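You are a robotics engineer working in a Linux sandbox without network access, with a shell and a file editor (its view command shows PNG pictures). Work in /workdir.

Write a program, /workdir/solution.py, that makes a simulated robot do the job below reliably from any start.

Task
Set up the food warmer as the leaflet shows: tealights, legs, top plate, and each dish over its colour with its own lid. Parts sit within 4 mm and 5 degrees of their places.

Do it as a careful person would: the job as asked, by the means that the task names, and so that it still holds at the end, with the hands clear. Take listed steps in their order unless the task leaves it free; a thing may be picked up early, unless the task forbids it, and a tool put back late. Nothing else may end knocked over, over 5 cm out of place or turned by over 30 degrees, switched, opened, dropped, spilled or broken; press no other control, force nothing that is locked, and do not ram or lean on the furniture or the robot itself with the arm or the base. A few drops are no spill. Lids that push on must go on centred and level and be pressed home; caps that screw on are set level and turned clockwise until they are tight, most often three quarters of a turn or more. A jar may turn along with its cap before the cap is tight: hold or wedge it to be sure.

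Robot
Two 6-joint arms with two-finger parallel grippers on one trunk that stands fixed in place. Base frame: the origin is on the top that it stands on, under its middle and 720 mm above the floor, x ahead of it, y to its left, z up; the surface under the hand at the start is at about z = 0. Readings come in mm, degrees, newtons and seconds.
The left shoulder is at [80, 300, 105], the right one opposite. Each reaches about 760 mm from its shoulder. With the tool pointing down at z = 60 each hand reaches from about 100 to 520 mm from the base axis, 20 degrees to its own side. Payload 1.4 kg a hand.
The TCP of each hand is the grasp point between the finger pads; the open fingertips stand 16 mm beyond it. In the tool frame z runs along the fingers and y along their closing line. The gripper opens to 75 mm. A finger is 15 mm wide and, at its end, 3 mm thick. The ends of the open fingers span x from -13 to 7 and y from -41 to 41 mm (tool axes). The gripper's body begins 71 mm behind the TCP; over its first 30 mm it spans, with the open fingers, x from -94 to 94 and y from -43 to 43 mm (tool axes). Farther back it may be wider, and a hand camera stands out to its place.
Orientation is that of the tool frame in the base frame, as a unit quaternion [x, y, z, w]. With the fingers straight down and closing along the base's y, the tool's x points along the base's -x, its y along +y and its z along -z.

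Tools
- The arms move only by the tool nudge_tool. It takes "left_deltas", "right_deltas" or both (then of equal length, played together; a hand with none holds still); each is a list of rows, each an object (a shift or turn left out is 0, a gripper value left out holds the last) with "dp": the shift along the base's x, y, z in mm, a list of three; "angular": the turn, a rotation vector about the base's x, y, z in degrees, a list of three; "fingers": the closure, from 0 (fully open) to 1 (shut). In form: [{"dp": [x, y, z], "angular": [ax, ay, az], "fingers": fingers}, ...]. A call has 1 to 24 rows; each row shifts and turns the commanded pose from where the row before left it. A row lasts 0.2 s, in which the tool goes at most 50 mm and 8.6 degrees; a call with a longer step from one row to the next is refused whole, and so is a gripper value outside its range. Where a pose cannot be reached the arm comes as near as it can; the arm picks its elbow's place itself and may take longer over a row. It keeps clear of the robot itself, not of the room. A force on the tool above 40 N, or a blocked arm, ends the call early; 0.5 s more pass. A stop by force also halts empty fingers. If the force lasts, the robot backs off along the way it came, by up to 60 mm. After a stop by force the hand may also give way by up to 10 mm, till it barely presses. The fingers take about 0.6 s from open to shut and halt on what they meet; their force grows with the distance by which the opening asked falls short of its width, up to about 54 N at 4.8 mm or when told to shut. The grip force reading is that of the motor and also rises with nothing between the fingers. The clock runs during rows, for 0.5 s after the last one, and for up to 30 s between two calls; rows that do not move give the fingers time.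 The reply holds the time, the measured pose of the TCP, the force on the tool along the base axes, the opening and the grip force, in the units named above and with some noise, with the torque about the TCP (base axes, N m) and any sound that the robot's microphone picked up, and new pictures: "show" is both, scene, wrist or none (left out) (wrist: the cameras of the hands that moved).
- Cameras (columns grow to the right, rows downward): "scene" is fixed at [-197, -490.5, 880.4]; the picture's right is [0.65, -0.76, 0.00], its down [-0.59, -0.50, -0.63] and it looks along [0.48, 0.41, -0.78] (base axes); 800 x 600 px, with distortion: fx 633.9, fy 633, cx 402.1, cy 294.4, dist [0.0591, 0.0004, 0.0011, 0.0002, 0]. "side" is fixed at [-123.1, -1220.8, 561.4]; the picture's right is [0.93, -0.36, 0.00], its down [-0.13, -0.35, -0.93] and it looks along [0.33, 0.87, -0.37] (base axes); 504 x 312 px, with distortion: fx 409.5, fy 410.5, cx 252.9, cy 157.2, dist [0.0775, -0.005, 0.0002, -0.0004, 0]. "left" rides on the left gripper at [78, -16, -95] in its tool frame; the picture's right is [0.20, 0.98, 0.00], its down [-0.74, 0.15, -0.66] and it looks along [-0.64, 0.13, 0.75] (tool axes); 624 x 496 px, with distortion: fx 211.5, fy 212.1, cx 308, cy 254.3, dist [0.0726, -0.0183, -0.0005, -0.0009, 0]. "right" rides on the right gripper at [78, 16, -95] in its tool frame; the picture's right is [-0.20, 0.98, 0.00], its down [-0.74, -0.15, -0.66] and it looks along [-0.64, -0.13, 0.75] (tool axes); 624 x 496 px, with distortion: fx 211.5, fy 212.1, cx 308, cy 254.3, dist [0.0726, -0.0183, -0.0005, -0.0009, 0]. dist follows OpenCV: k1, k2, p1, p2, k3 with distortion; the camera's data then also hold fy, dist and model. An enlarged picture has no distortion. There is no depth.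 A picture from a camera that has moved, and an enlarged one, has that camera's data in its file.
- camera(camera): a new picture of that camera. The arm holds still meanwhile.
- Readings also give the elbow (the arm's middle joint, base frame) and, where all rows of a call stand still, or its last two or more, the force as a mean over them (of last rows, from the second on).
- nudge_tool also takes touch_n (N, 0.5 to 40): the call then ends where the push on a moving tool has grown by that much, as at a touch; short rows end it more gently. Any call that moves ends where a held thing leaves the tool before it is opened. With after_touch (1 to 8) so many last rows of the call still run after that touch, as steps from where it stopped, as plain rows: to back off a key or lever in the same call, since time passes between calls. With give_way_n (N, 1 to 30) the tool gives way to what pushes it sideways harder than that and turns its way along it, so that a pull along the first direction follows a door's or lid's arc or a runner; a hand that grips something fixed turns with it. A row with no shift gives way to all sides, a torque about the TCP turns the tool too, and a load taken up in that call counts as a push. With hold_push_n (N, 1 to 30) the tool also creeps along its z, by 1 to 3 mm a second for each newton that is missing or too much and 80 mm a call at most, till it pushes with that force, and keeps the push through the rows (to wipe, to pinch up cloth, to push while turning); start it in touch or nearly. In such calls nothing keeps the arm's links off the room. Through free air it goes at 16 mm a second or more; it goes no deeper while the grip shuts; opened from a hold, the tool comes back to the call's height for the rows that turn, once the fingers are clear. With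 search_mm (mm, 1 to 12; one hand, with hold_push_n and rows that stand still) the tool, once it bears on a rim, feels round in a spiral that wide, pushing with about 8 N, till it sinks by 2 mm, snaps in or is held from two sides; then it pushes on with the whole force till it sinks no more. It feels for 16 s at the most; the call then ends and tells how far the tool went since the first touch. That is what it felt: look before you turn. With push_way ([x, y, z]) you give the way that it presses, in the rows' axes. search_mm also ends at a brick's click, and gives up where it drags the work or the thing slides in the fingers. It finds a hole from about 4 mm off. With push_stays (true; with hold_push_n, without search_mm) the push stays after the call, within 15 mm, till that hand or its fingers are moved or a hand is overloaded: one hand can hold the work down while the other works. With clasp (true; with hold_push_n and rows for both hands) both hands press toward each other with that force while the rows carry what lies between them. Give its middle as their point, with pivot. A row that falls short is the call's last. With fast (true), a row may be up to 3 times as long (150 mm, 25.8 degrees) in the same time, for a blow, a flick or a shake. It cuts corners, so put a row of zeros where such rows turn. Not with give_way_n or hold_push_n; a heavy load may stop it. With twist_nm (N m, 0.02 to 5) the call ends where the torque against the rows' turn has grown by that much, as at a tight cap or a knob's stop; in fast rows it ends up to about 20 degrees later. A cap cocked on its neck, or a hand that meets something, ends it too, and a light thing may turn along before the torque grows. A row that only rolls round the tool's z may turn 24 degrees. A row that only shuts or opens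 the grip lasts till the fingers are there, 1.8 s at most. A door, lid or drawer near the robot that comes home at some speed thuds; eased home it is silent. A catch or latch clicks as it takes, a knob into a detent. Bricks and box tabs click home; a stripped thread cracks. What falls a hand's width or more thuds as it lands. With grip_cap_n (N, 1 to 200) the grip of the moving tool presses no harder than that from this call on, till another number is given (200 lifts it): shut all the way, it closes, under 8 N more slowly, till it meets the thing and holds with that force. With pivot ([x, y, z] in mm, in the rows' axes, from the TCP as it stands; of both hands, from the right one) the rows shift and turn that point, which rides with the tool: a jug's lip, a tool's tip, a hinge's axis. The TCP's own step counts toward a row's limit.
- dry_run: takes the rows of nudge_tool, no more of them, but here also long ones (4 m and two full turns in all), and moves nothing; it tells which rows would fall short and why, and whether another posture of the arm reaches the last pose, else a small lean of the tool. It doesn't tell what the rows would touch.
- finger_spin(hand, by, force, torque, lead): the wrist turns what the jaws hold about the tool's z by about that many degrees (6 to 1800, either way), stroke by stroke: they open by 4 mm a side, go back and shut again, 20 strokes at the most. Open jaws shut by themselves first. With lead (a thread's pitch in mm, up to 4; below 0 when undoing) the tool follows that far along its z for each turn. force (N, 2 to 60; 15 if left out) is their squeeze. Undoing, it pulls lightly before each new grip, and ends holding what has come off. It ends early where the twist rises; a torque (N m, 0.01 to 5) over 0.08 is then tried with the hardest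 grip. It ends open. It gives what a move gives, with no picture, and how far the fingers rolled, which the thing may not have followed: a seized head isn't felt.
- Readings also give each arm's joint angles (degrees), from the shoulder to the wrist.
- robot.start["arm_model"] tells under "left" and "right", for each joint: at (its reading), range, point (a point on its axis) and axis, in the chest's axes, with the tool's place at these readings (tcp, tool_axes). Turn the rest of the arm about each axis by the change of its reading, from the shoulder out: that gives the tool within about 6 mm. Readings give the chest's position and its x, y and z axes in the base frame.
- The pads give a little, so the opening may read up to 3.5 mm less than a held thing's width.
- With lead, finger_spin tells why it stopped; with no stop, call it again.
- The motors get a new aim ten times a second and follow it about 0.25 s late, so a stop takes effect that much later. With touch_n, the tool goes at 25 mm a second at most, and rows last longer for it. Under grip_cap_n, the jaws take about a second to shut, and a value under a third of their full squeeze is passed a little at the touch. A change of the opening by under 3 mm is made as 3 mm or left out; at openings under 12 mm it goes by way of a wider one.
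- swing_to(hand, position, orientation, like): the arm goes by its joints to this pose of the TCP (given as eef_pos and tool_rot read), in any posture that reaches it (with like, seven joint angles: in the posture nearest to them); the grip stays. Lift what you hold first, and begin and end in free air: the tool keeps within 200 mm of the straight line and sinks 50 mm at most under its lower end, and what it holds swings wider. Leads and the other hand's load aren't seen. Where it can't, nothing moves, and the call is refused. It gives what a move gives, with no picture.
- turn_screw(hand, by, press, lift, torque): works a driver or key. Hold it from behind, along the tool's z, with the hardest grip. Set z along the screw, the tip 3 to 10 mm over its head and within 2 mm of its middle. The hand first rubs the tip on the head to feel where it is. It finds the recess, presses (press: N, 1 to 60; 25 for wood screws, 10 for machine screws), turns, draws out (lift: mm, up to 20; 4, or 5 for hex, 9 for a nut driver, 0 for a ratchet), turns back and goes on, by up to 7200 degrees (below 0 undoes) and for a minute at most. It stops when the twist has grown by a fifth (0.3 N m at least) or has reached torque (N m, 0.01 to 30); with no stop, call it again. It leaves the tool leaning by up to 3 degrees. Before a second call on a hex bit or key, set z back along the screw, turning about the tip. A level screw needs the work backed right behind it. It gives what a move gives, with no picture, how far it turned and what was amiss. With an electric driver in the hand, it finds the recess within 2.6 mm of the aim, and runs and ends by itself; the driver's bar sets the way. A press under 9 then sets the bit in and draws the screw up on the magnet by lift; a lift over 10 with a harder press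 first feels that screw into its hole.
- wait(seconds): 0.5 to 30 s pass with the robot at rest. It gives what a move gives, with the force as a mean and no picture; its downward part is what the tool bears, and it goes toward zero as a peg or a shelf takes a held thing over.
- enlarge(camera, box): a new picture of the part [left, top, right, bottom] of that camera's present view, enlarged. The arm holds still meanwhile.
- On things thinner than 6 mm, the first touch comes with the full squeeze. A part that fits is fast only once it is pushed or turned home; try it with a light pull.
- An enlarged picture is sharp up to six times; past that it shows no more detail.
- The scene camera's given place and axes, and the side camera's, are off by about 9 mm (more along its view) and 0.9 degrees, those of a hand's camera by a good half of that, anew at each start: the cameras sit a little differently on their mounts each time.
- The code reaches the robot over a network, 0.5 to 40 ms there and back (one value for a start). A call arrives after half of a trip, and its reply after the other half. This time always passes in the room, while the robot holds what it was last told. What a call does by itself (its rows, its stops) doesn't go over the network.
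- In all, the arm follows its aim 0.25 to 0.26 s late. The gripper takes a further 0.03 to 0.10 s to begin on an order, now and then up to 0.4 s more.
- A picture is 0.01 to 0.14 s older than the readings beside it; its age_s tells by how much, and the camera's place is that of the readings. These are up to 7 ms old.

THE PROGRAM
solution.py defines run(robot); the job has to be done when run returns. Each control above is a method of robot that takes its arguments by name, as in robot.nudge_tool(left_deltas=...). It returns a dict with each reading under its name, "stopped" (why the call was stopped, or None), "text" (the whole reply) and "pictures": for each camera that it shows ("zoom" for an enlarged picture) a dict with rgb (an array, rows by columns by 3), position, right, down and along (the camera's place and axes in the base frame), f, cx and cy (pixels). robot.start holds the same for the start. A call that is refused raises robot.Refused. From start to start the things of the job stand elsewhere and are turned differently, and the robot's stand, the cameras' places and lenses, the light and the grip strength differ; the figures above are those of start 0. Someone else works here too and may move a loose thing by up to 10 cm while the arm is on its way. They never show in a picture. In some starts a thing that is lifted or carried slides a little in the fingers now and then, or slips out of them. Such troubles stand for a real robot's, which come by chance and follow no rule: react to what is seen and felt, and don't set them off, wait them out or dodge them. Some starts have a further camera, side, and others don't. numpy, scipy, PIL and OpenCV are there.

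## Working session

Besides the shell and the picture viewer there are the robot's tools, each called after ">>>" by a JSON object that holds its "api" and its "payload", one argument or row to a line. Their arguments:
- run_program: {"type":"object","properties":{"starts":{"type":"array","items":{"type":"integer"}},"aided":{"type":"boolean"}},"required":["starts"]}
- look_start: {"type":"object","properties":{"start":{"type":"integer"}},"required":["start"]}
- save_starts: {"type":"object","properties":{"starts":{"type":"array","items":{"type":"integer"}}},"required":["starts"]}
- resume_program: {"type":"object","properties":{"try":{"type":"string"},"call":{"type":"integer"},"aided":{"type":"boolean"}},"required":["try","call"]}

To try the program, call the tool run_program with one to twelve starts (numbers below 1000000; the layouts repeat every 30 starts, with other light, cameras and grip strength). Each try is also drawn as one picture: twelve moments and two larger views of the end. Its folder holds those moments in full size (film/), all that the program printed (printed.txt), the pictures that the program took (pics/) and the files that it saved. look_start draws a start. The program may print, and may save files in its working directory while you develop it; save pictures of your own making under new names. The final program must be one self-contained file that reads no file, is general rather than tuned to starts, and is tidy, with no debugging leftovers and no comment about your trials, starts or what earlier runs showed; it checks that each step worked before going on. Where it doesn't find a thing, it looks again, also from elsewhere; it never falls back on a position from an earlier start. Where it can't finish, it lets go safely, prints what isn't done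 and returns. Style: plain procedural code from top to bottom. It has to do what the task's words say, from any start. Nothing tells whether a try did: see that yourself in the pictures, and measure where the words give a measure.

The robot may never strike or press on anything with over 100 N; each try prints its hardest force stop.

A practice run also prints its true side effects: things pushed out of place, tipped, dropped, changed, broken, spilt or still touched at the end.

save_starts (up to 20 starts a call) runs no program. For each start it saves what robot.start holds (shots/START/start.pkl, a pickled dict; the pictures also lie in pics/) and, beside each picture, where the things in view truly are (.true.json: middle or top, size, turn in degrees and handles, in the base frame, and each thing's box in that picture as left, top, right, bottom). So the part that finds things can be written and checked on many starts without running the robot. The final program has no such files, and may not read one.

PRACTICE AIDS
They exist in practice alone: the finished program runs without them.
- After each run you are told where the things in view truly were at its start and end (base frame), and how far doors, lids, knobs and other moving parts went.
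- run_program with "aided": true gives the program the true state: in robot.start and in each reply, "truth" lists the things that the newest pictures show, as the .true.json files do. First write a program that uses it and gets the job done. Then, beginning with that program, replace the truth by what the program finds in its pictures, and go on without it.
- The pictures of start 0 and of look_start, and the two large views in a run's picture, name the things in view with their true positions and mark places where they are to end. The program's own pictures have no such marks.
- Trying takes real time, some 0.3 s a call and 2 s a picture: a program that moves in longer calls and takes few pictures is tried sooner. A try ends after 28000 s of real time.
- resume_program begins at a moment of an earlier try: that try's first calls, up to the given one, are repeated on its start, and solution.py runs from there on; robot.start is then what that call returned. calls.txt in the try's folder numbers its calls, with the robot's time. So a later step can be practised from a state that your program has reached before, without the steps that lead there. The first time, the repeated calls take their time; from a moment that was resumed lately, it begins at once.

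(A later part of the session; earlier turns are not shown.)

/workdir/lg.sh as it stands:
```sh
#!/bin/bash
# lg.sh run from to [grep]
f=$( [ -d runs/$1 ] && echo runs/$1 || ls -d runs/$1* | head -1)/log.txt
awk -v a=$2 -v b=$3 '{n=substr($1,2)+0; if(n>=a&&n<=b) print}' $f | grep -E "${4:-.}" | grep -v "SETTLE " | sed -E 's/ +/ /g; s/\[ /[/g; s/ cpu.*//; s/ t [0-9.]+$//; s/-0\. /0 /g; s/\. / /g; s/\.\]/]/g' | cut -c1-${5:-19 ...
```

>>> {"api": "run_program", "payload": {
  "starts": [31,43,44,45,46,47,48,49,50,51,52,53],
  "aided": true
}}

```text
start 31: the program ran to its end; ended at 1055 s after 663 calls; force stops 0; side effects: none; picture: runs/024_start31/film.png
truly, at the start (base frame, mm): warmer leg middle [441.0, 215.0, 53.0], turned 0.0 degrees; warmer leg middle [441.0, 338.0, 53.0], turned 0.0 degrees; top plate middle [406.0, -190.0, 40.0], turned -90.0 degrees; tealight middle [473.0, 40.0, 16.0], turned -90.0 degrees; red dish middle [221.0, 185.0, 27.0], turned -90.0 degrees; red dish lid middle [331.0, -450.0, 29.0], turned -90.0 degrees; tealight middle [473.0, 112.0, 16.0], turned -90.0 degrees; yellow dish middle [346.0, 205.0, 27.0], turned -90.0 degrees; yellow dish lid middle [445.0, -450.0, 29.0], turned -90.0 degrees; tealight middle [371.0, 325.0, 16.0], turned -90.0 degrees; green dish middle [271.0, 315.0, 27.0], turned -90.0 degrees; green dish lid middle [217.0, -450.0, 29.0], turned -90.0 degrees; warmer base middle [241.0, -190.0, 21.0], turned -90.0 degrees; warmer parts board middle [331.0, -60.0, 10.0], turned -90.0 degrees; blue drying cloth middle [602.0, -497.0, 22.0], its own corners [[544.0, -388.0, 1.0], [603.0, -503.0, 1.0], [513.0, -625.0, 13.0], [666.0, -511.0, 1.0]], 18% lying open; food warmer leaflet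 middle [599.0, -60.0, 133.0], turned -90.0 degrees
truly, at the end (base frame, mm): warmer leg middle [241.0, -348.0, 66.0], turned -90.0 degrees; warmer leg middle [241.0, -32.0, 66.0], turned -90.0 degrees; top plate middle [240.0, -190.0, 117.0], turned -90.0 degrees; tealight middle [241.0, -288.0, 30.0], turned -162.0 degrees; red dish middle [240.0, -90.0, 86.0], turned -60.0 degrees; red dish lid middle [241.0, -90.0, 119.0], turned -36.0 degrees; tealight middle [240.0, -190.0, 30.0], turned -75.0 degrees; yellow dish middle [240.0, -191.0, 86.0], turned -118.0 degrees; yellow dish lid middle [241.0, -190.0, 119.0], turned 6.0 degrees; tealight middle [241.0, -92.0, 30.0], turned 114.0 degrees; green dish middle [242.0, -289.0, 86.0], turned -142.0 degrees; green dish lid middle [242.0, -289.0, 119.0], turned -47.0 degrees; warmer base middle [241.0, -190.0, 21.0], turned -90.0 degrees; blue drying cloth middle [602.0, -497.0, 22.0], its own corners [[544.0, -388.0, 1.0], [603.0, -503.0, 1.0], [513.0, -625.0, 13.0], [666.0, -511.0, 1.0]], 18% lying open; warmer parts board middle [331.0, -60.0, 10.0], turned -90.0 degrees
Setback: the tealight 2 isn't where it was.
The food warmer is set up.

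start 43: the program ran to its end; ended at 1019 s after 656 calls; force stops 0; side effects: none; picture: runs/024_start43/film.png
truly, at the start (base frame, mm): warmer leg middle [441.0, 215.0, 53.0], turned 0.0 degrees; warmer leg middle [441.0, 338.0, 53.0], turned 0.0 degrees; top plate middle [406.0, -190.0, 40.0], turned -90.0 degrees; tealight middle [473.0, 40.0, 16.0], turned -90.0 degrees; red dish middle [221.0, 185.0, 27.0], turned -90.0 degrees; red dish lid middle [331.0, -450.0, 29.0], turned -90.0 degrees; tealight middle [473.0, 112.0, 16.0], turned -90.0 degrees; yellow dish middle [346.0, 205.0, 27.0], turned -90.0 degrees; yellow dish lid middle [445.0, -450.0, 29.0], turned -90.0 degrees; tealight middle [371.0, 325.0, 16.0], turned -90.0 degrees; green dish middle [271.0, 315.0, 27.0], turned -90.0 degrees; green dish lid middle [217.0, -450.0, 29.0], turned -90.0 degrees; warmer base middle [241.0, -190.0, 21.0], turned -90.0 degrees; warmer parts board middle [331.0, -60.0, 10.0], turned -90.0 degrees; blue drying cloth middle [602.0, -497.0, 22.0], its own corners [[544.0, -388.0, 1.0], [603.0, -503.0, 1.0], [513.0, -625.0, 13.0], [666.0, -511.0, 1.0]], 18% lying open; food warmer leaflet middle [605.0, -36.0, 133.0], turned -89.0 degrees
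truly, at the end (base frame, mm): warmer leg middle [241.0, -348.0, 66.0], turned -90.0 degrees; warmer leg middle [241.0, -32.0, 66.0], turned -90.0 degrees; top plate middle [241.0, -189.0, 117.0], turned -90.0 degrees; tealight middle [242.0, -287.0, 30.0], turned -153.0 degrees; red dish middle [241.0, -91.0, 86.0], turned -178.0 degrees; red dish lid middle [241.0, -91.0, 119.0], turned -35.0 degrees; tealight middle [241.0, -190.0, 30.0], turned -84.0 degrees; yellow dish middle [240.0, -191.0, 86.0], turned -113.0 degrees; yellow dish lid middle [242.0, -190.0, 119.0], turned 7.0 degrees; tealight middle [241.0, -92.0, 30.0], turned 108.0 degrees; green dish middle [242.0, -289.0, 86.0], turned -148.0 degrees; green dish lid middle [241.0, -288.0, 119.0], turned -59.0 degrees; warmer base middle [241.0, -190.0, 21.0], turned -90.0 degrees; blue drying cloth middle [602.0, -497.0, 22.0], its own corners [[544.0, -388.0, 1.0], [603.0, -503.0, 1.0], [513.0, -625.0, 13.0], [666.0, -511.0, 1.0]], 18% lying open; warmer parts board middle [331.0, -60.0, 10.0], turned -90.0 degrees
The food warmer is set up.

start 44: the program ran to its end; ended at 1093 s after 707 calls; force stops 0; side effects: none; picture: runs/024_start44/film.png
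truly, at the start (base frame, mm): warmer leg middle [441.0, 215.0, 53.0], turned 0.0 degrees; warmer leg middle [441.0, 338.0, 53.0], turned 0.0 degrees; top plate middle [406.0, -190.0, 40.0], turned -90.0 degrees; tealight middle [473.0, 40.0, 16.0], turned -90.0 degrees; red dish middle [221.0, 185.0, 27.0], turned -90.0 degrees; red dish lid middle [331.0, -450.0, 29.0], turned -90.0 degrees; tealight middle [473.0, 112.0, 16.0], turned -90.0 degrees; yellow dish middle [346.0, 205.0, 27.0], turned -90.0 degrees; yellow dish lid middle [445.0, -450.0, 29.0], turned -90.0 degrees; tealight middle [371.0, 325.0, 16.0], turned -90.0 degrees; green dish middle [271.0, 315.0, 27.0], turned -90.0 degrees; green dish lid middle [217.0, -450.0, 29.0], turned -90.0 degrees; warmer base middle [241.0, -190.0, 21.0], turned -90.0 degrees; warmer parts board middle [331.0, -60.0, 10.0], turned -90.0 degrees; blue drying cloth middle [602.0, -497.0, 22.0], its own corners [[544.0, -388.0, 1.0], [603.0, -503.0, 1.0], [513.0, -625.0, 13.0], [666.0, -511.0, 1.0]], 18% lying open; food warmer leaflet middle [609.0, -35.0, 133.0], turned -90.0 degrees
truly, at the end (base frame, mm): warmer leg middle [241.0, -348.0, 66.0], turned -90.0 degrees; warmer leg middle [241.0, -32.0, 66.0], turned -90.0 degrees; top plate middle [242.0, -191.0, 117.0], turned -90.0 degrees; tealight middle [241.0, -288.0, 30.0], turned -169.0 degrees; red dish middle [242.0, -91.0, 86.0], turned -52.0 degrees; red dish lid middle [241.0, -91.0, 119.0], turned -24.0 degrees; tealight middle [241.0, -190.0, 30.0], turned -108.0 degrees; yellow dish middle [241.0, -192.0, 86.0], turned -137.0 degrees; yellow dish lid middle [242.0, -191.0, 119.0], turned 13.0 degrees; tealight middle [241.0, -92.0, 30.0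], turned -126.0 degrees; green dish middle [242.0, -288.0, 86.0], turned -162.0 degrees; green dish lid middle [242.0, -287.0, 119.0], turned -47.0 degrees; warmer base middle [241.0, -190.0, 21.0], turned -90.0 degrees; blue drying cloth middle [602.0, -497.0, 22.0], its own corners [[544.0, -388.0, 1.0], [603.0, -503.0, 1.0], [513.0, -625.0, 13.0], [666.0, -511.0, 1.0]], 18% lying open; warmer parts board middle [331.0, -60.0, 10.0], turned -90.0 degrees
Setback: something is in the hand's way.
Setback: something is in the hand's way.
The food warmer is set up.

start 45: the program ran to its end; ended at 1028 s after 655 calls; force stops 0; side effects: none; picture: runs/024_start45/film.png
truly, at the start (base frame, mm): warmer leg middle [441.0, 215.0, 53.0], turned 0.0 degrees; warmer leg middle [441.0, 338.0, 53.0], turned 0.0 degrees; top plate middle [406.0, -190.0, 40.0], turned -90.0 degrees; tealight middle [473.0, 40.0, 16.0], turned -90.0 degrees; red dish middle [221.0, 185.0, 27.0], turned -90.0 degrees; red dish lid middle [331.0, -450.0, 29.0], turned -90.0 degrees; tealight middle [473.0, 112.0, 16.0], turned -90.0 degrees; yellow dish middle [346.0, 205.0, 27.0], turned -90.0 degrees; yellow dish lid middle [445.0, -450.0, 29.0], turned -90.0 degrees; tealight middle [371.0, 325.0, 16.0], turned -90.0 degrees; green dish middle [271.0, 315.0, 27.0], turned -90.0 degrees; green dish lid middle [217.0, -450.0, 29.0], turned -90.0 degrees; warmer base middle [241.0, -190.0, 21.0], turned -90.0 degrees; warmer parts board middle [331.0, -60.0, 10.0], turned -90.0 degrees; blue drying cloth middle [602.0, -497.0, 22.0], its own corners [[544.0, -388.0, 1.0], [603.0, -503.0, 1.0], [513.0, -625.0, 13.0], [666.0, -511.0, 1.0]], 18% lying open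; food warmer leaflet middle [599.0, -60.0, 133.0], turned -90.0 degrees
truly, at the end (base frame, mm): warmer leg middle [241.0, -348.0, 66.0], turned -90.0 degrees; warmer leg middle [241.0, -32.0, 66.0], turned -90.0 degrees; top plate middle [241.0, -189.0, 117.0], turned -90.0 degrees; tealight middle [241.0, -287.0, 30.0], turned 133.0 degrees; red dish middle [240.0, -89.0, 86.0], turned -83.0 degrees; red dish lid middle [241.0, -89.0, 119.0], turned -35.0 degrees; tealight middle [241.0, -190.0, 30.0], turned -59.0 degrees; yellow dish middle [239.0, -191.0, 86.0], turned -134.0 degrees; yellow dish lid middle [241.0, -190.0, 119.0], turned -60.0 degrees; tealight middle [241.0, -92.0, 30.0], turned 108.0 degrees; green dish middle [240.0, -290.0, 86.0], turned -137.0 degrees; green dish lid middle [240.0, -288.0, 119.0], turned -65.0 degrees; warmer base middle [241.0, -190.0, 21.0], turned -90.0 degrees; warmer parts board middle [331.0, -60.0, 10.0], turned -90.0 degrees; blue drying cloth middle [602.0, -497.0, 22.0], its own corners [[544.0, -388.0, 1.0], [603.0, -503.0, 1.0], [513.0, -625.0, 13.0], [666.0, -511.0, 1.0]], 18% lying open
Setback: the yellow lid isn't where it was.
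The food warmer is set up.

start 46: the program ran to its end; ended at 1032 s after 671 calls; force stops 0; side effects: none; picture: runs/024_start46/film.png
truly, at the start (base frame, mm): warmer leg middle [441.0, 215.0, 53.0], turned 0.0 degrees; warmer leg middle [441.0, 338.0, 53.0], turned 0.0 degrees; top plate middle [406.0, -190.0, 40.0], turned -90.0 degrees; tealight middle [473.0, 40.0, 16.0], turned -90.0 degrees; red dish middle [221.0, 185.0, 27.0], turned -90.0 degrees; red dish lid middle [331.0, -450.0, 29.0], turned -90.0 degrees; tealight middle [473.0, 112.0, 16.0], turned -90.0 degrees; yellow dish middle [346.0, 205.0, 27.0], turned -90.0 degrees; yellow dish lid middle [445.0, -450.0, 29.0], turned -90.0 degrees; tealight middle [371.0, 325.0, 16.0], turned -90.0 degrees; green dish middle [271.0, 315.0, 27.0], turned -90.0 degrees; green dish lid middle [217.0, -450.0, 29.0], turned -90.0 degrees; warmer base middle [241.0, -190.0, 21.0], turned -90.0 degrees; warmer parts board middle [331.0, -60.0, 10.0], turned -90.0 degrees; blue drying cloth middle [602.0, -497.0, 22.0], its own corners [[544.0, -388.0, 1.0], [603.0, -503.0, 1.0], [513.0, -625.0, 13.0], [666.0, -511.0, 1.0]], 18% lying open; food warmer leaflet middle [603.0, -37.0, 133.0], turned -90.0 degrees
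truly, at the end (base frame, mm): warmer leg middle [241.0, -348.0, 66.0], turned -90.0 degrees; warmer leg middle [241.0, -32.0, 66.0], turned -90.0 degrees; top plate middle [241.0, -190.0, 117.0], turned -90.0 degrees; tealight middle [241.0, -287.0, 30.0], turned 127.0 degrees; red dish middle [241.0, -90.0, 86.0], turned -73.0 degrees; red dish lid middle [241.0, -91.0, 119.0], turned -30.0 degrees; tealight middle [241.0, -190.0, 30.0], turned -78.0 degrees; yellow dish middle [240.0, -192.0, 86.0], turned -126.0 degrees; yellow dish lid middle [241.0, -191.0, 119.0], turned 6.0 degrees; tealight middle [240.0, -92.0, 30.0], turned 107.0 degrees; green dish middle [240.0, -289.0, 86.0], turned -149.0 degrees; green dish lid middle [241.0, -288.0, 119.0], turned -53.0 degrees; warmer base middle [241.0, -190.0, 21.0], turned -90.0 degrees; warmer parts board middle [331.0, -60.0, 10.0], turned -90.0 degrees; blue drying cloth middle [602.0, -497.0, 22.0], its own corners [[544.0, -388.0, 1.0], [603.0, -503.0, 1.0], [513.0, -625.0, 13.0], [666.0, -511.0, 1.0]], 18% lying open
The food warmer is set up.

start 47: the program ran to its end; ended at 990 s after 642 calls; force stops 0; side effects: none; picture: runs/024_start47/film.png
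truly, at the start (base frame, mm): warmer leg middle [441.0, 215.0, 53.0], turned 0.0 degrees; warmer leg middle [441.0, 338.0, 53.0], turned 0.0 degrees; top plate middle [406.0, -190.0, 40.0], turned -90.0 degrees; tealight middle [473.0, 40.0, 16.0], turned -90.0 degrees; red dish middle [221.0, 185.0, 27.0], turned -90.0 degrees; red dish lid middle [331.0, -450.0, 29.0], turned -90.0 degrees; tealight middle [473.0, 112.0, 16.0], turned -90.0 degrees; yellow dish middle [346.0, 205.0, 27.0], turned -90.0 degrees; yellow dish lid middle [445.0, -450.0, 29.0], turned -90.0 degrees; tealight middle [371.0, 325.0, 16.0], turned -90.0 degrees; green dish middle [271.0, 315.0, 27.0], turned -90.0 degrees; green dish lid middle [217.0, -450.0, 29.0], turned -90.0 degrees; warmer base middle [241.0, -190.0, 21.0], turned -90.0 degrees; warmer parts board middle [331.0, -60.0, 10.0], turned -90.0 degrees; blue drying cloth middle [602.0, -497.0, 22.0], its own corners [[544.0, -388.0, 1.0], [603.0, -503.0, 1.0], [513.0, -625.0, 13.0], [666.0, -511.0, 1.0]], 18% lying open; food warmer leaflet middle [599.0, -60.0, 133.0], turned -90.0 degrees
truly, at the end (base frame, mm): warmer leg middle [241.0, -348.0, 66.0], turned -90.0 degrees; warmer leg middle [240.0, -32.0, 66.0], turned -90.0 degrees; top plate middle [240.0, -190.0, 117.0], turned -90.0 degrees; tealight middle [241.0, -288.0, 30.0], turned 139.0 degrees; red dish middle [240.0, -93.0, 86.0], turned -155.0 degrees; red dish lid middle [240.0, -92.0, 119.0], turned -35.0 degrees; tealight middle [241.0, -190.0, 30.0], turned -66.0 degrees; yellow dish middle [239.0, -191.0, 86.0], turned -121.0 degrees; yellow dish lid middle [241.0, -190.0, 119.0], turned -59.0 degrees; tealight middle [241.0, -91.0, 30.0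], turned 107.0 degrees; green dish middle [240.0, -289.0, 86.0], turned -155.0 degrees; green dish lid middle [241.0, -289.0, 119.0], turned -71.0 degrees; warmer base middle [241.0, -190.0, 21.0], turned -90.0 degrees; warmer parts board middle [331.0, -60.0, 10.0], turned -90.0 degrees; blue drying cloth middle [602.0, -497.0, 22.0], its own corners [[544.0, -388.0, 1.0], [603.0, -503.0, 1.0], [513.0, -625.0, 13.0], [666.0, -511.0, 1.0]], 18% lying open
The food warmer is set up.

start 48: the program ran to its end; ended at 1069 s after 706 calls; force stops 0; side effects: none; picture: runs/024_start48/film.png
truly, at the start (base frame, mm): warmer leg middle [441.0, 215.0, 53.0], turned 0.0 degrees; warmer leg middle [441.0, 338.0, 53.0], turned 0.0 degrees; top plate middle [406.0, -190.0, 40.0], turned -90.0 degrees; tealight middle [473.0, 40.0, 16.0], turned -90.0 degrees; red dish middle [221.0, 185.0, 27.0], turned -90.0 degrees; red dish lid middle [331.0, -450.0, 29.0], turned -90.0 degrees; tealight middle [473.0, 112.0, 16.0], turned -90.0 degrees; yellow dish middle [346.0, 205.0, 27.0], turned -90.0 degrees; yellow dish lid middle [445.0, -450.0, 29.0], turned -90.0 degrees; tealight middle [371.0, 325.0, 16.0], turned -90.0 degrees; green dish middle [271.0, 315.0, 27.0], turned -90.0 degrees; green dish lid middle [217.0, -450.0, 29.0], turned -90.0 degrees; warmer base middle [241.0, -190.0, 21.0], turned -90.0 degrees; food warmer leaflet middle [609.0, -124.0, 133.0], turned -90.0 degrees; warmer parts board middle [331.0, -60.0, 10.0], turned -90.0 degrees; blue drying cloth middle [602.0, -497.0, 22.0], its own corners [[544.0, -388.0, 1.0], [603.0, -503.0, 1.0], [513.0, -625.0, 13.0], [666.0, -511.0, 1.0]], 18% lying open
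truly, at the end (base frame, mm): warmer leg middle [241.0, -348.0, 66.0], turned -90.0 degrees; warmer leg middle [241.0, -32.0, 66.0], turned -90.0 degrees; top plate middle [241.0, -190.0, 117.0], turned -90.0 degrees; tealight middle [241.0, -288.0, 30.0], turned 124.0 degrees; red dish middle [240.0, -90.0, 86.0], turned -51.0 degrees; red dish lid middle [240.0, -91.0, 119.0], turned -29.0 degrees; tealight middle [241.0, -190.0, 30.0], turned -90.0 degrees; yellow dish middle [241.0, -192.0, 86.0], turned -138.0 degrees; yellow dish lid middle [241.0, -190.0, 119.0], turned 18.0 degrees; tealight middle [240.0, -92.0, 30.0], turned 113.0 degrees; green dish middle [243.0, -290.0, 86.0], turned -143.0 degrees; green dish lid middle [242.0, -290.0, 119.0], turned -47.0 degrees; warmer base middle [241.0, -190.0, 21.0], turned -90.0 degrees; blue drying cloth middle [602.0, -497.0, 22.0], its own corners [[544.0, -388.0, 1.0], [603.0, -503.0, 1.0], [513.0, -625.0, 13.0], [666.0, -511.0, 1.0]], 18% lying open; warmer parts board middle [331.0, -60.0, 10.0], turned -90.0 degrees
The food warmer is set up.

start 49: the program ran to its end; ended at 1238 s after 810 calls; force stops 0; side effects: none; picture: runs/024_start49/film.png
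truly, at the start (base frame, mm): warmer leg middle [441.0, 215.0, 53.0], turned 0.0 degrees; warmer leg middle [441.0, 338.0, 53.0], turned 0.0 degrees; top plate middle [406.0, -190.0, 40.0], turned -90.0 degrees; tealight middle [473.0, 40.0, 16.0], turned -90.0 degrees; red dish middle [221.0, 185.0, 27.0], turned -90.0 degrees; red dish lid middle [331.0, -450.0, 29.0], turned -90.0 degrees; tealight middle [473.0, 112.0, 16.0], turned -90.0 degrees; yellow dish middle [346.0, 205.0, 27.0], turned -90.0 degrees; yellow dish lid middle [445.0, -450.0, 29.0], turned -90.0 degrees; tealight middle [371.0, 325.0, 16.0], turned -90.0 degrees; green dish middle [271.0, 315.0, 27.0], turned -90.0 degrees; green dish lid middle [217.0, -450.0, 29.0], turned -90.0 degrees; warmer base middle [241.0, -190.0, 21.0], turned -90.0 degrees; warmer parts board middle [331.0, -60.0, 10.0], turned -90.0 degrees; blue drying cloth middle [602.0, -497.0, 22.0], its own corners [[544.0, -388.0, 1.0], [603.0, -503.0, 1.0], [513.0, -625.0, 13.0], [666.0, -511.0, 1.0]], 18% lying open; food warmer leaflet middle [599.0, -60.0, 133.0], turned -90.0 degrees
truly, at the end (base frame, mm): warmer leg middle [241.0, -348.0, 66.0], turned -90.0 degrees; warmer leg middle [241.0, -32.0, 66.0], turned -90.0 degrees; top plate middle [241.0, -190.0, 117.0], turned -90.0 degrees; tealight middle [241.0, -288.0, 30.0], turned 121.0 degrees; red dish middle [239.0, -90.0, 86.0], turned -62.0 degrees; red dish lid middle [239.0, -91.0, 119.0], turned -30.0 degrees; tealight middle [242.0, -190.0, 30.0], turned -96.0 degrees; yellow dish middle [242.0, -190.0, 86.0], turned -136.0 degrees; yellow dish lid middle [241.0, -190.0, 119.0], turned 12.0 degrees; tealight middle [241.0, -92.0, 30.0],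 turned 114.0 degrees; green dish middle [242.0, -288.0, 86.0], turned -142.0 degrees; green dish lid middle [242.0, -288.0, 119.0], turned -65.0 degrees; warmer base middle [241.0, -190.0, 21.0], turned -90.0 degrees; blue drying cloth middle [602.0, -497.0, 22.0], its own corners [[544.0, -388.0, 1.0], [603.0, -503.0, 1.0], [513.0, -625.0, 13.0], [666.0, -511.0, 1.0]], 18% lying open; warmer parts board middle [331.0, -60.0, 10.0], turned -90.0 degrees
Setback: the leg 1 slid in the fingers and has been put back.
Setback: the plate slid in the fingers and has been put back.
Setback: the yellow dish slipped out of the right hand.
Setback: the yellow dish slipped out of the right hand.
The food warmer is set up.

start 50: the program ran to its end; ended at 999 s after 652 calls; force stops 0; side effects: none; picture: runs/024_start50/film.png
truly, at the start (base frame, mm): warmer leg middle [441.0, 215.0, 53.0], turned 0.0 degrees; warmer leg middle [441.0, 338.0, 53.0], turned 0.0 degrees; top plate middle [406.0, -190.0, 40.0], turned -90.0 degrees; tealight middle [473.0, 40.0, 16.0], turned -90.0 degrees; red dish middle [221.0, 185.0, 27.0], turned -90.0 degrees; red dish lid middle [331.0, -450.0, 29.0], turned -90.0 degrees; tealight middle [473.0, 112.0, 16.0], turned -90.0 degrees; yellow dish middle [346.0, 205.0, 27.0], turned -90.0 degrees; yellow dish lid middle [445.0, -450.0, 29.0], turned -90.0 degrees; tealight middle [371.0, 325.0, 16.0], turned -90.0 degrees; green dish middle [271.0, 315.0, 27.0], turned -90.0 degrees; green dish lid middle [217.0, -450.0, 29.0], turned -90.0 degrees; warmer base middle [241.0, -190.0, 21.0], turned -90.0 degrees; warmer parts board middle [331.0, -60.0, 10.0], turned -90.0 degrees; blue drying cloth middle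 [602.0, -497.0, 22.0], its own corners [[544.0, -388.0, 1.0], [603.0, -503.0, 1.0], [513.0, -625.0, 13.0], [666.0, -511.0, 1.0]], 18% lying open; food warmer leaflet middle [599.0, -60.0, 133.0], turned -90.0 degrees
truly, at the end (base frame, mm): warmer leg middle [240.0, -348.0, 66.0], turned -90.0 degrees; warmer leg middle [241.0, -32.0, 66.0], turned -90.0 degrees; top plate middle [240.0, -190.0, 117.0], turned -90.0 degrees; tealight middle [241.0, -288.0, 30.0], turned 145.0 degrees; red dish middle [240.0, -89.0, 86.0], turned -77.0 degrees; red dish lid middle [241.0, -89.0, 119.0], turned -36.0 degrees; tealight middle [241.0, -190.0, 30.0], turned -83.0 degrees; yellow dish middle [240.0, -191.0, 86.0], turned -113.0 degrees; yellow dish lid middle [240.0, -191.0, 119.0], turned 7.0 degrees; tealight middle [240.0, -92.0, 30.0], turned 108.0 degrees; green dish middle [240.0, -290.0, 86.0], turned -137.0 degrees; green dish lid middle [241.0, -289.0, 119.0], turned -59.0 degrees; warmer base middle [241.0, -190.0, 21.0], turned -90.0 degrees; warmer parts board middle [331.0, -60.0, 10.0], turned -90.0 degrees; blue drying cloth middle [602.0, -497.0, 22.0], its own corners [[544.0, -388.0, 1.0], [603.0, -503.0, 1.0], [513.0, -625.0, 13.0], [666.0, -511.0, 1.0]], 18% lying open
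Setback: the tealight 3 has been moved.
The food warmer is set up.

start 51: the program ran to its end; ended at 1079 s after 707 calls; force stops 0; side effects: none; picture: runs/024_start51/film.png
truly, at the start (base frame, mm): warmer leg middle [441.0, 215.0, 53.0], turned 0.0 degrees; warmer leg middle [441.0, 338.0, 53.0], turned 0.0 degrees; top plate middle [406.0, -190.0, 40.0], turned -90.0 degrees; tealight middle [473.0, 40.0, 16.0], turned -90.0 degrees; red dish middle [221.0, 185.0, 27.0], turned -90.0 degrees; red dish lid middle [331.0, -450.0, 29.0], turned -90.0 degrees; tealight middle [473.0, 112.0, 16.0], turned -90.0 degrees; yellow dish middle [346.0, 205.0, 27.0], turned -90.0 degrees; yellow dish lid middle [445.0, -450.0, 29.0], turned -90.0 degrees; tealight middle [371.0, 325.0, 16.0], turned -90.0 degrees; green dish middle [271.0, 315.0, 27.0], turned -90.0 degrees; green dish lid middle [217.0, -450.0, 29.0], turned -90.0 degrees; warmer base middle [241.0, -190.0, 21.0], turned -90.0 degrees; warmer parts board middle [331.0, -60.0, 10.0], turned -90.0 degrees; blue drying cloth middle [602.0, -497.0, 22.0], its own corners [[544.0, -388.0, 1.0], [603.0, -503.0, 1.0], [513.0, -625.0, 13.0], [666.0, -511.0, 1.0]], 18% lying open; food warmer leaflet middle [599.0, -60.0, 133.0], turned -90.0 degrees
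truly, at the end (base frame, mm): warmer leg middle [241.0, -348.0, 66.0], turned -89.0 degrees; warmer leg middle [241.0, -33.0, 66.0], turned 90.0 degrees; top plate middle [241.0, -190.0, 117.0], turned -90.0 degrees; tealight middle [242.0, -288.0, 30.0], turned 130.0 degrees; red dish middle [240.0, -91.0, 86.0], turned -67.0 degrees; red dish lid middle [240.0, -92.0, 119.0], turned -24.0 degrees; tealight middle [242.0, -190.0, 30.0], turned -96.0 degrees; yellow dish middle [239.0, -190.0, 86.0], turned -126.0 degrees; yellow dish lid middle [241.0, -190.0, 119.0], turned 11.0 degrees; tealight middle [241.0, -92.0, 30.0], turned 113.0 degrees; green dish middle [240.0, -289.0, 86.0], turned -144.0 degrees; green dish lid middle [241.0, -289.0, 119.0], turned -54.0 degrees; warmer base middle [241.0, -190.0, 21.0], turned -90.0 degrees; warmer parts board middle [331.0, -60.0, 10.0], turned -90.0 degrees; blue drying cloth middle [602.0, -497.0, 22.0], its own corners [[544.0, -388.0, 1.0], [603.0, -503.0, 1.0], [513.0, -625.0, 13.0], [666.0, -511.0, 1.0]], 18% lying open
Setback: the leg 2 slid in the fingers and has been put back.
The food warmer is set up.

start 52: the program ran to its end; ended at 1181 s after 774 calls; force stops 0; side effects: none; picture: runs/024_start52/film.png
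truly, at the start (base frame, mm): warmer leg middle [441.0, 215.0, 53.0], turned 0.0 degrees; warmer leg middle [441.0, 338.0, 53.0], turned 0.0 degrees; top plate middle [406.0, -190.0, 40.0], turned -90.0 degrees; tealight middle [473.0, 40.0, 16.0], turned -90.0 degrees; red dish middle [221.0, 185.0, 27.0], turned -90.0 degrees; red dish lid middle [331.0, -450.0, 29.0], turned -90.0 degrees; tealight middle [473.0, 112.0, 16.0], turned -90.0 degrees; yellow dish middle [346.0, 205.0, 27.0], turned -90.0 degrees; yellow dish lid middle [445.0, -450.0, 29.0], turned -90.0 degrees; tealight middle [371.0, 325.0, 16.0], turned -90.0 degrees; green dish middle [271.0, 315.0, 27.0], turned -90.0 degrees; green dish lid middle [217.0, -450.0, 29.0], turned -90.0 degrees; warmer base middle [241.0, -190.0, 21.0], turned -90.0 degrees; food warmer leaflet middle [599.0, -115.0, 133.0], turned -90.0 degrees; warmer parts board middle [331.0, -60.0, 10.0], turned -90.0 degrees; blue drying cloth middle [602.0, -497.0, 22.0], its own corners [[544.0, -388.0, 1.0], [603.0, -503.0, 1.0], [513.0, -625.0, 13.0], [666.0, -511.0, 1.0]], 18% lying open
truly, at the end (base frame, mm): warmer leg middle [241.0, -348.0, 66.0], turned -90.0 degrees; warmer leg middle [241.0, -32.0, 66.0], turned 90.0 degrees; top plate middle [241.0, -190.0, 117.0], turned -90.0 degrees; tealight middle [241.0, -288.0, 30.0], turned 125.0 degrees; red dish middle [240.0, -91.0, 86.0], turned -81.0 degrees; red dish lid middle [242.0, -90.0, 119.0], turned -30.0 degrees; tealight middle [241.0, -190.0, 30.0], turned -55.0 degrees; yellow dish middle [241.0, -192.0, 86.0], turned -149.0 degrees; yellow dish lid middle [241.0, -190.0, 119.0], turned 11.0 degrees; tealight middle [240.0, -92.0, 30.0],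 turned 113.0 degrees; green dish middle [241.0, -290.0, 86.0], turned -140.0 degrees; green dish lid middle [241.0, -291.0, 119.0], turned -49.0 degrees; warmer base middle [241.0, -190.0, 21.0], turned -90.0 degrees; warmer parts board middle [331.0, -60.0, 10.0], turned -90.0 degrees; blue drying cloth middle [602.0, -497.0, 22.0], its own corners [[544.0, -388.0, 1.0], [603.0, -503.0, 1.0], [513.0, -625.0, 13.0], [666.0, -511.0, 1.0]], 18% lying open
Setback: the leg 1 has shifted in the fingers.
Setback: the leg 1 isn't where it was.
Setback: the red dish slipped out of the right hand.
The food warmer is set up.

start 53: the program ran to its end; ended at 1046 s after 684 calls; force stops 0; side effects: none; picture: runs/024_start53/film.png
truly, at the start (base frame, mm): warmer leg middle [441.0, 215.0, 53.0], turned 0.0 degrees; warmer leg middle [441.0, 338.0, 53.0], turned 0.0 degrees; top plate middle [406.0, -190.0, 40.0], turned -90.0 degrees; tealight middle [473.0, 40.0, 16.0], turned -90.0 degrees; red dish middle [221.0, 185.0, 27.0], turned -90.0 degrees; red dish lid middle [331.0, -450.0, 29.0], turned -90.0 degrees; tealight middle [473.0, 112.0, 16.0], turned -90.0 degrees; yellow dish middle [346.0, 205.0, 27.0], turned -90.0 degrees; yellow dish lid middle [445.0, -450.0, 29.0], turned -90.0 degrees; tealight middle [371.0, 325.0, 16.0], turned -90.0 degrees; green dish middle [271.0, 315.0, 27.0], turned -90.0 degrees; green dish lid middle [217.0, -450.0, 29.0], turned -90.0 degrees; warmer base middle [241.0, -190.0, 21.0], turned -90.0 degrees; warmer parts board middle [331.0, -60.0, 10.0], turned -90.0 degrees; blue drying cloth middle [602.0, -497.0, 22.0], its own corners [[544.0, -388.0, 1.0], [603.0, -503.0, 1.0], [513.0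, -625.0, 13.0], [666.0, -511.0, 1.0]], 18% lying open; food warmer leaflet middle [599.0, -60.0, 133.0], turned -90.0 degrees
truly, at the end (base frame, mm): warmer leg middle [241.0, -348.0, 66.0], turned -89.0 degrees; warmer leg middle [241.0, -32.0, 66.0], turned -90.0 degrees; top plate middle [240.0, -189.0, 117.0], turned -90.0 degrees; tealight middle [241.0, -288.0, 30.0], turned -155.0 degrees; red dish middle [242.0, -90.0, 86.0], turned -163.0 degrees; red dish lid middle [240.0, -91.0, 119.0], turned -33.0 degrees; tealight middle [241.0, -190.0, 30.0], turned -70.0 degrees; yellow dish middle [242.0, -191.0, 86.0], turned -116.0 degrees; yellow dish lid middle [242.0, -190.0, 119.0], turned -59.0 degrees; tealight middle [241.0, -92.0, 30.0], turned 105.0 degrees; green dish middle [239.0, -289.0, 86.0], turned -148.0 degrees; green dish lid middle [240.0, -288.0, 119.0], turned -46.0 degrees; warmer base middle [241.0, -190.0, 21.0], turned -90.0 degrees; warmer parts board middle [331.0, -60.0, 10.0], turned -90.0 degrees; blue drying cloth middle [602.0, -497.0, 22.0], its own corners [[544.0, -388.0, 1.0], [603.0, -503.0, 1.0], [513.0, -625.0, 13.0], [666.0, -511.0, 1.0]], 18% lying open
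Setback: the red lid slipped out of the right hand.
The food warmer is set up.
```

```bash
cd /workdir; cp -r src src_v5; python3 fin.py 024; for r in 31 44 45 51 52; do echo == $r; grep -n '!!!!' runs/024_start$r/log.txt | cut -c1-120; done
```

```text
runs/024_start45 [241.0, -190.0, 21.0] ['red dish 3.2 z86.0 t0', 'red dish lid 3.0 z119.0 t0']
runs/024_start50 [241.0, -190.0, 21.0] ['red dish 3.2 z86.0 t0', 'red dish lid 3.0 z119.0 t0']
runs/024_start52 [241.0, -190.0, 21.0] ['green dish lid 3.0 z119.0 t0']
leg 24 [0.  0.7 1.  1. ]
plate 12 [1.  1.4 1.4 1.4]
tealight 36 [0.  1.  1.  1.4]
dish 36 [2.  2.5 3.1 3.2]
lid 36 [1.  2.2 3.  3. ]
== 31
216:[138] !!!! Setback: the tealight 2 isn't where it was.
1106:[663] !!!! The food warmer is set up.
== 44
290:[177] !!!! Setback: something is in the hand's way.
326:[211] !!!! Setback: something is in the hand's way.
1188:[707] !!!! The food warmer is set up.
== 45
999:[579] !!!! Setback: the yellow lid isn't where it was.
1111:[655] !!!! The food warmer is set up.
== 51
430:[259] !!!! Setback: the leg 2 slid in the fingers and has been put back.
1233:[707] !!!! The food warmer is set up.
== 52
371:[228] !!!! Setback: the leg 1 has shifted in the fingers.
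403:[251] !!!! Setback: the leg 1 isn't where it was.
773:[447] !!!! Setback: the red dish slipped out of the right hand.
1299:[774] !!!! The food warmer is set up.
```

```bash
cd /workdir; ./lg.sh 024_start31 134 139 'refit|look|LET|PICK|!!!' 170; echo; ./lg.sh 024_start44 168 214 '.' 170 | grep -v 'locate cam'| head -60; echo;  ./lg.sh 024_start45 570 580 'refit|look|LET|PICK|!!!' 170
```

```text
[138] refit tealight 2 slack 0.1/8.0 support 0.00 change [0 0 0 0 0 0]
[138] refit tealight 2 slack 0.1/8.0 support 0.33 change [-2.1 -3.6 0 0 0 0 ]
[138] refit tealight 2 slack 0.1/8.0 support 0.23 change [0.9 5.3 0 0 0 0 ]
[138] refit tealight 2 slack 0.1/8.0 support 0.19 change [-4.1 1.9 0 0 0 0 ]
[138] look tealight 2 [238.2 49.3 8 ] yaw -54.0 tilt 0.0 change [0 0 0 0 0 0] TRUE [301.0, 42.0] foot 8.0 yaw -51.0 tilt 0
[138] !!!! Setback: the tealight 2 isn't where it was.

[168] .r n6 cmd [4.4 -0.4 28 -0.5 -1.5 0 ] got [-0.3 0.7 23.9 -0.2 0.3 0 ] at [241 -184.5 71.1] F [0.1 0.8 -0.7] op 52.1 g 0.1
[169] refit tealight 2 slack 0.7/1.0 support 1.00 change [-0.2 -0.1 0.4 0.3 -0.9 0 ]
[169] look base [230.4 -191.4 8 ] yaw 0.1 tilt 0.0 change [0 -0.1 0 0 0 0 ] TRUE [241.0, -190.0] foot 8.0 yaw -90.0 tilt 0
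[169] look tealight 2 [230.2 -191.4 22.4] yaw 30.1 tilt 1.0 change [-0.2 -0.1 0.4 0.3 -0.9 0 ] TRUE [241.0, -190.0] foot 22.0 yaw -108.0 tilt 0
[169] seated? tealight 2 True [0.2 0 0 ]
[169] INSTALLED tealight 2
[169] MOVE_ON tealight 1
[169] PICK tealight 1 left at [360.1 324 29.5] lean 0 roll 85
[170] .r n24 cmd [6.8 -207.8 72.4 0 7.6 -57.4] got [6.3 -207.9 73 0.1 8 -56.9] at [247.3 -392.4 144.1] F [-1.7 -0.1 -2.8] op 52.1 g 0.1
[171] .r n6 cmd [-26.6 -39 15.9 0.9 1.2 -12.5] got [-24.7 -39.2 17.7 0.9 1.1 -12.6] at [222.6 -431.6 161.8] F [-0.2 0.2 -1 ] op 52.1 g 0.1
[172] .l n3 cmd [0 0 0 0 0 0] got [0 0 0 0 0 0] at [266 334.3 159.7] F [0.5 0.1 0.3] op 52.0 g 0.0
[173] .l n24 cmd [101.8 -10.3 -90.4 -4.6 -1.9 79.8] got [102.3 -8.8 -88.7 -4.6 -1.6 80.3] at [368.3 325.5 71 ] F [0.1 0.4 0.3] op 52.0 g 0.0
[174] .l n3 cmd [-0.3 -1.6 -14.9 0.1 0 -0.5] got [2.3 -3.2 -7.9 -0.5 -1.3 -0.4] at [370.6 322.3 63.1] F [2.1 -0.4 5.1] op 52.0 g 0.1
[175] refit green dish slack 0.1/8.0 support 0.02 change [3.8 0.7 0 0 0 0 ]
[175] refit green dish slack 0.1/8.0 support 0.52 change [-1.3 3.1 0 0 0 0 ]
[175] look tealight 1 [360.5 324.8 8 ] yaw 0.0 tilt 0.0 change [0.4 0.8 0 0 0 0 ] TRUE [371.0, 325.0] foot 8.0 yaw -90.0 tilt 0
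[176] .l n3 cmd [1.7 4.1 -9 0.5 0.6 -0.2] got [8.3 -3.3 -4.2 -1.4 -0.9 -0.4] at [378.9 319 58.9] F [0.3 -2.2 4.6] op 51.9 g 0.2
[177] .l n5 cmd [9.2 -9 17.8 -2.5 -2.8 -0.1] got [-1.1 -2.9 3.9 -0.2 0.2 -0.2] at [377.8 316.1 62.8] F [-0.2 0.1 1.1] op 52.0 g 0.4
[177] !!!! Setback: something is in the hand's way.
[177] MOVE_ON tealight 1
[177] SEARCH ['green dish']
[178] .l n24 cmd [-107.7 -18.1 93.2 7.3 1.9 -89.8] got [-106.4 -17 91.1 7.5 1.6 -89.2] at [271.4 299.1 153.9] F [-0.3 0.5 -1.1] op 52.0 g 0.1
[180] .l n12 cmd [-27 -108 5.7 -0.2 -0.5 -30.3] got [-27.9 -107.4 6.7 -0.2 -0.6 -30.7] at [243.5 191.7 160.6] F [-2.6 0.8 -2.6] op 52.0 g 0.1
[182] .l n12 cmd [-76.3 -80.6 -0.8 0 0 -29.7] got [-75.1 -80.9 -1.4 0 0.1 -29.8] at [168.4 110.8 159.2] F [1.3 -1.4 0.9] op 52.0 g 0.1
[184] .l n21 cmd [213.8 -38.6 -6.2 -10.9 -10.2 25.2] got [212.5 -39.9 -4.1 -11 -10.5 24.9] at [380.9 70.9 155.1] F [-1.6 -0.2 0.1] op 52.0 g 0.0
[186] .l n24 cmd [-96.9 253.3 4.4 3.2 13.2 41.5] got [-95.4 254.2 4.2 3.2 13.4 41.1] at [285.5 325.1 159.3] F [0.9 0.1 0.5] op 52.0 g 0.1
[187] .l n3 cmd [-16.5 11.8 0.4 -0.2 1.2 3.6] got [-18.3 11.8 0.9 -0.3 1.6 3.9] at [267.2 336.9 160.2] F [0.7 -0.4 0 ] op 52.0 g 0.2
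[188] .r n6 cmd [19.8 29.2 -1.8 0.2 -0.1 9.7] got [17.6 30.3 -2.2 0.4 0.2 9.3] at [240.4 -401.7 160 ] F [0.3 -0.7 0.1] op 52.1 g 0.0
[190] .r n12 cmd [30.3 104.5 0.4 -0.1 -1 30.3] got [29.9 101.4 -1.5 -0.1 -0.9 30.2] at [270.3 -300.3 158.5] F [0.6 0 0.7] op 52.1 g 0.1
[192] .r n12 cmd [-27.2 108.5 1.9 0 -0.2 30.1] got [-25.7 109.6 3.4 0.1 -0.4 30 ] at [244.6 -190.7 161.9] F [-0.4 -0.4 -0.4] op 52.1 g 0.1
[194] .r n12 cmd [-78 76.4 -1.5 -0.2 0.1 30.1] got [-78 78.6 -1.3 0 0 30.4] at [166.6 -112.1 160.6] F [1.4 0.7 0.9] op 52.1 g 0.1
[196] .r n21 cmd [214.5 38.4 -7.4 10.7 -9.9 -25.4] got [212.2 35.2 -7.9 10.5 -10.1 -24.7] at [378.8 -76.9 152.7] F [-5 -2.4 -3.2] op 52.1 g 0.0
[197] FOUND? green dish True [305.8 351.5 8 ] yaw 0.0 tilt 0.0 TRUE [317.0, 352.0] foot 8.0 yaw -95.0 tilt 0
[197] MOVE_ON tealight 1
[197] PICK tealight 1 left at [358.7 325.9 30.3] lean 12 roll -35
[198] .r n24 cmd [-60.5 -293.6 4.7 -1.8 10.1 -51 ] got [-58.3 -289.1 5 -1.7 10.9 -50.9] at [320.5 -366 157.7] F [-1.2 1 -2 ] op 52.1 g 0.2
[199] .r n12 cmd [-96.6 -62.3 2.3 2.2 4.3 -24.4] got [-95.8 -65.1 1.4 1.9 4.1 -24.5] at [224.7 -431.1 159.1] F [1.2 -0.4 0.7] op 52.1 g 0.1
[200] .l n3 cmd [0 0 0 0 0 0] got [0 0 0 0 0 0] at [267 337 160.2] F [1 -0.2 0.7] op 52.0 g 0.1
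[201] .l n17 cmd [104.9 -10.1 -81.3 -0.3 -10.7 -40.1] got [104.5 -10.2 -81 0 -10.7 -39.8] at [371.5 326.8 79.2] F [-3.5 0.3 -0.8] op 52.0 g 0.0
[202] .l n4 cmd [0.7 0 -22.4 -0.3 0 -0.3] got [1.2 -0.7 -21.3 -0.2 -0.2 -0.4] at [372.7 326.1 57.9] F [-1.6 0 0.4] op 52.0 g 0.1
[203] look tealight 1 [360.7 323.7 8 ] yaw -0.0 tilt 0.0 change [0.1 -1.1 0 0 0 0 ] TRUE [371.0, 325.0] foot 8.0 yaw -90.0 tilt 0
[204] .l n3 cmd [1 -1.7 -6.4 0.2 -0.3 -0.2] got [2.4 -0.4 -5.4 0.2 -0.3 -0.4] at [375.1 325.7 52.5] F [0 -0.1 0.9] op 52.0 g 0.0
[205] .l n2 cmd [-1.9 -0.6 0 0 0 0 ] got [-3.4 -0.8 -2.6 -0.1 0.6 0 ] at [371.7 324.9 49.9] F [1.1 0.7 -0.3] op 52.0 g 0.2
[206] .l n2 cmd [1.5 0.1 0 0 0 0 ] got [0 -0.3 -0.1 0 0 0 ] at [371.7 324.6 49.8] F [-0.5 0.6 -0.4] op 52.0 g 0.0
[207] .l n2 cmd [1.5 0.4 0 0 0 0 ] got [2.8 0.9 1.5 0 -0.4 -0.1] at [374.5 325.5 51.3] F [-1.4 -0.6 0.2] op 52.0 g 0.0
[207] settled [-1.3 -0.4 -0.9 0 0 0.4]
[208] .l n5 cmd [-1.2 -0.5 -19.5 0 -0.1 0.4] got [1.2 -0.4 -17.9 -0.1 -0.5 0.4] at [375.7 325.1 33.4] F [-0.3 0.5 1.9] op 52.0 g 0.0
[209] .l n2 cmd [-2.4 0 -1.5 0 0 0 ] got [1.8 0 -0.7 -0.1 -0.8 0 ] at [377.5 325.1 32.7] F [0.9 -0.9 2.1] op 52.0 g 0.1
[210] .l n2 cmd [-3 0 0 0.2 1.2 0 ] got [-1.3 0 0.1 0.4 0.5 -0.1] at [376.2 325.1 32.8] F [0.1 -0.4 1.8] op 52.0 g 0.1
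[211] .l n3 cmd [8.3 0.1 8.4 0 -1.9 -0.1] got [-0.4 0.3 1.7 -0.3 0.3 0.1] at [375.8 325.4 34.5] F [-0.8 -0.5 -0.4] op 52.0 g 0.2
[211] !!!! Setback: something is in the hand's way.
[211] MOVE_ON tealight 1
[211] PICK tealight 1 left at [358.9 324.7 30.3] lean 12 roll -35
[212] .l n3 cmd [0 0 0 0 0 0] got [0.1 0.1 0.2 0 0 0 ] at [375.9 325.5 34.7] F [-0.4 -0.1 -0.2] op 52.0 g 0.0
[213] .l n5 cmd [-3.1 -0.1 39.6 -0.2 0.7 0.1] got [-3.4 -0.9 40.7 -0.1 0.5 0 ] at [372.5 324.6 75.4] F [0.2 0.3 -1 ] op 52.0 g 0.0
[214] .l n4 cmd [0.7 0.4 -19 0.2 -0.1 0 ] got [3.1 0.6 -16.2 0 -0.4 0 ] at [375.6 325.2 59.2] F [0 1.1 0.8] op 52.0 g 0.0

[576] LET_GO yellow lid [253.4 -191.3 98.4] yaw 29.9 tilt 1.0 right at [251.6 -191.9 138.7] lean 9 roll 0
[579] refit yellow lid slack 0.7/1.0 support 0.52 change [0 -0.1 0.1 0.5 0.1 0 ]
[579] refit yellow lid slack 2.5/3.0 support 0.63 change [0 0.1 0.4 0.4 1 0 ]
[579] refit yellow lid slack 8.0/8.0 support 0.70 change [-1.5 -0.1 1.3 0.6 2.6 0 ]
[579] look yellow dish [252.2 -192.5 66.9] yaw 53.9 tilt 0.0 change [0 -0.3 0 0 0 0 ] TRUE [239.0, -191.0] foot 67.0 yaw -134.0 tilt 0
[579] look yellow lid [253.4 -191.2 97.3] yaw 29.9 tilt 1.1 change [0 0.1 0.4 0.4 1 0 ] TRUE [241.0, -190.0] foot 98.0 yaw -60.0 tilt 0
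[579] !!!! Setback: the yellow lid isn't where it was.
```

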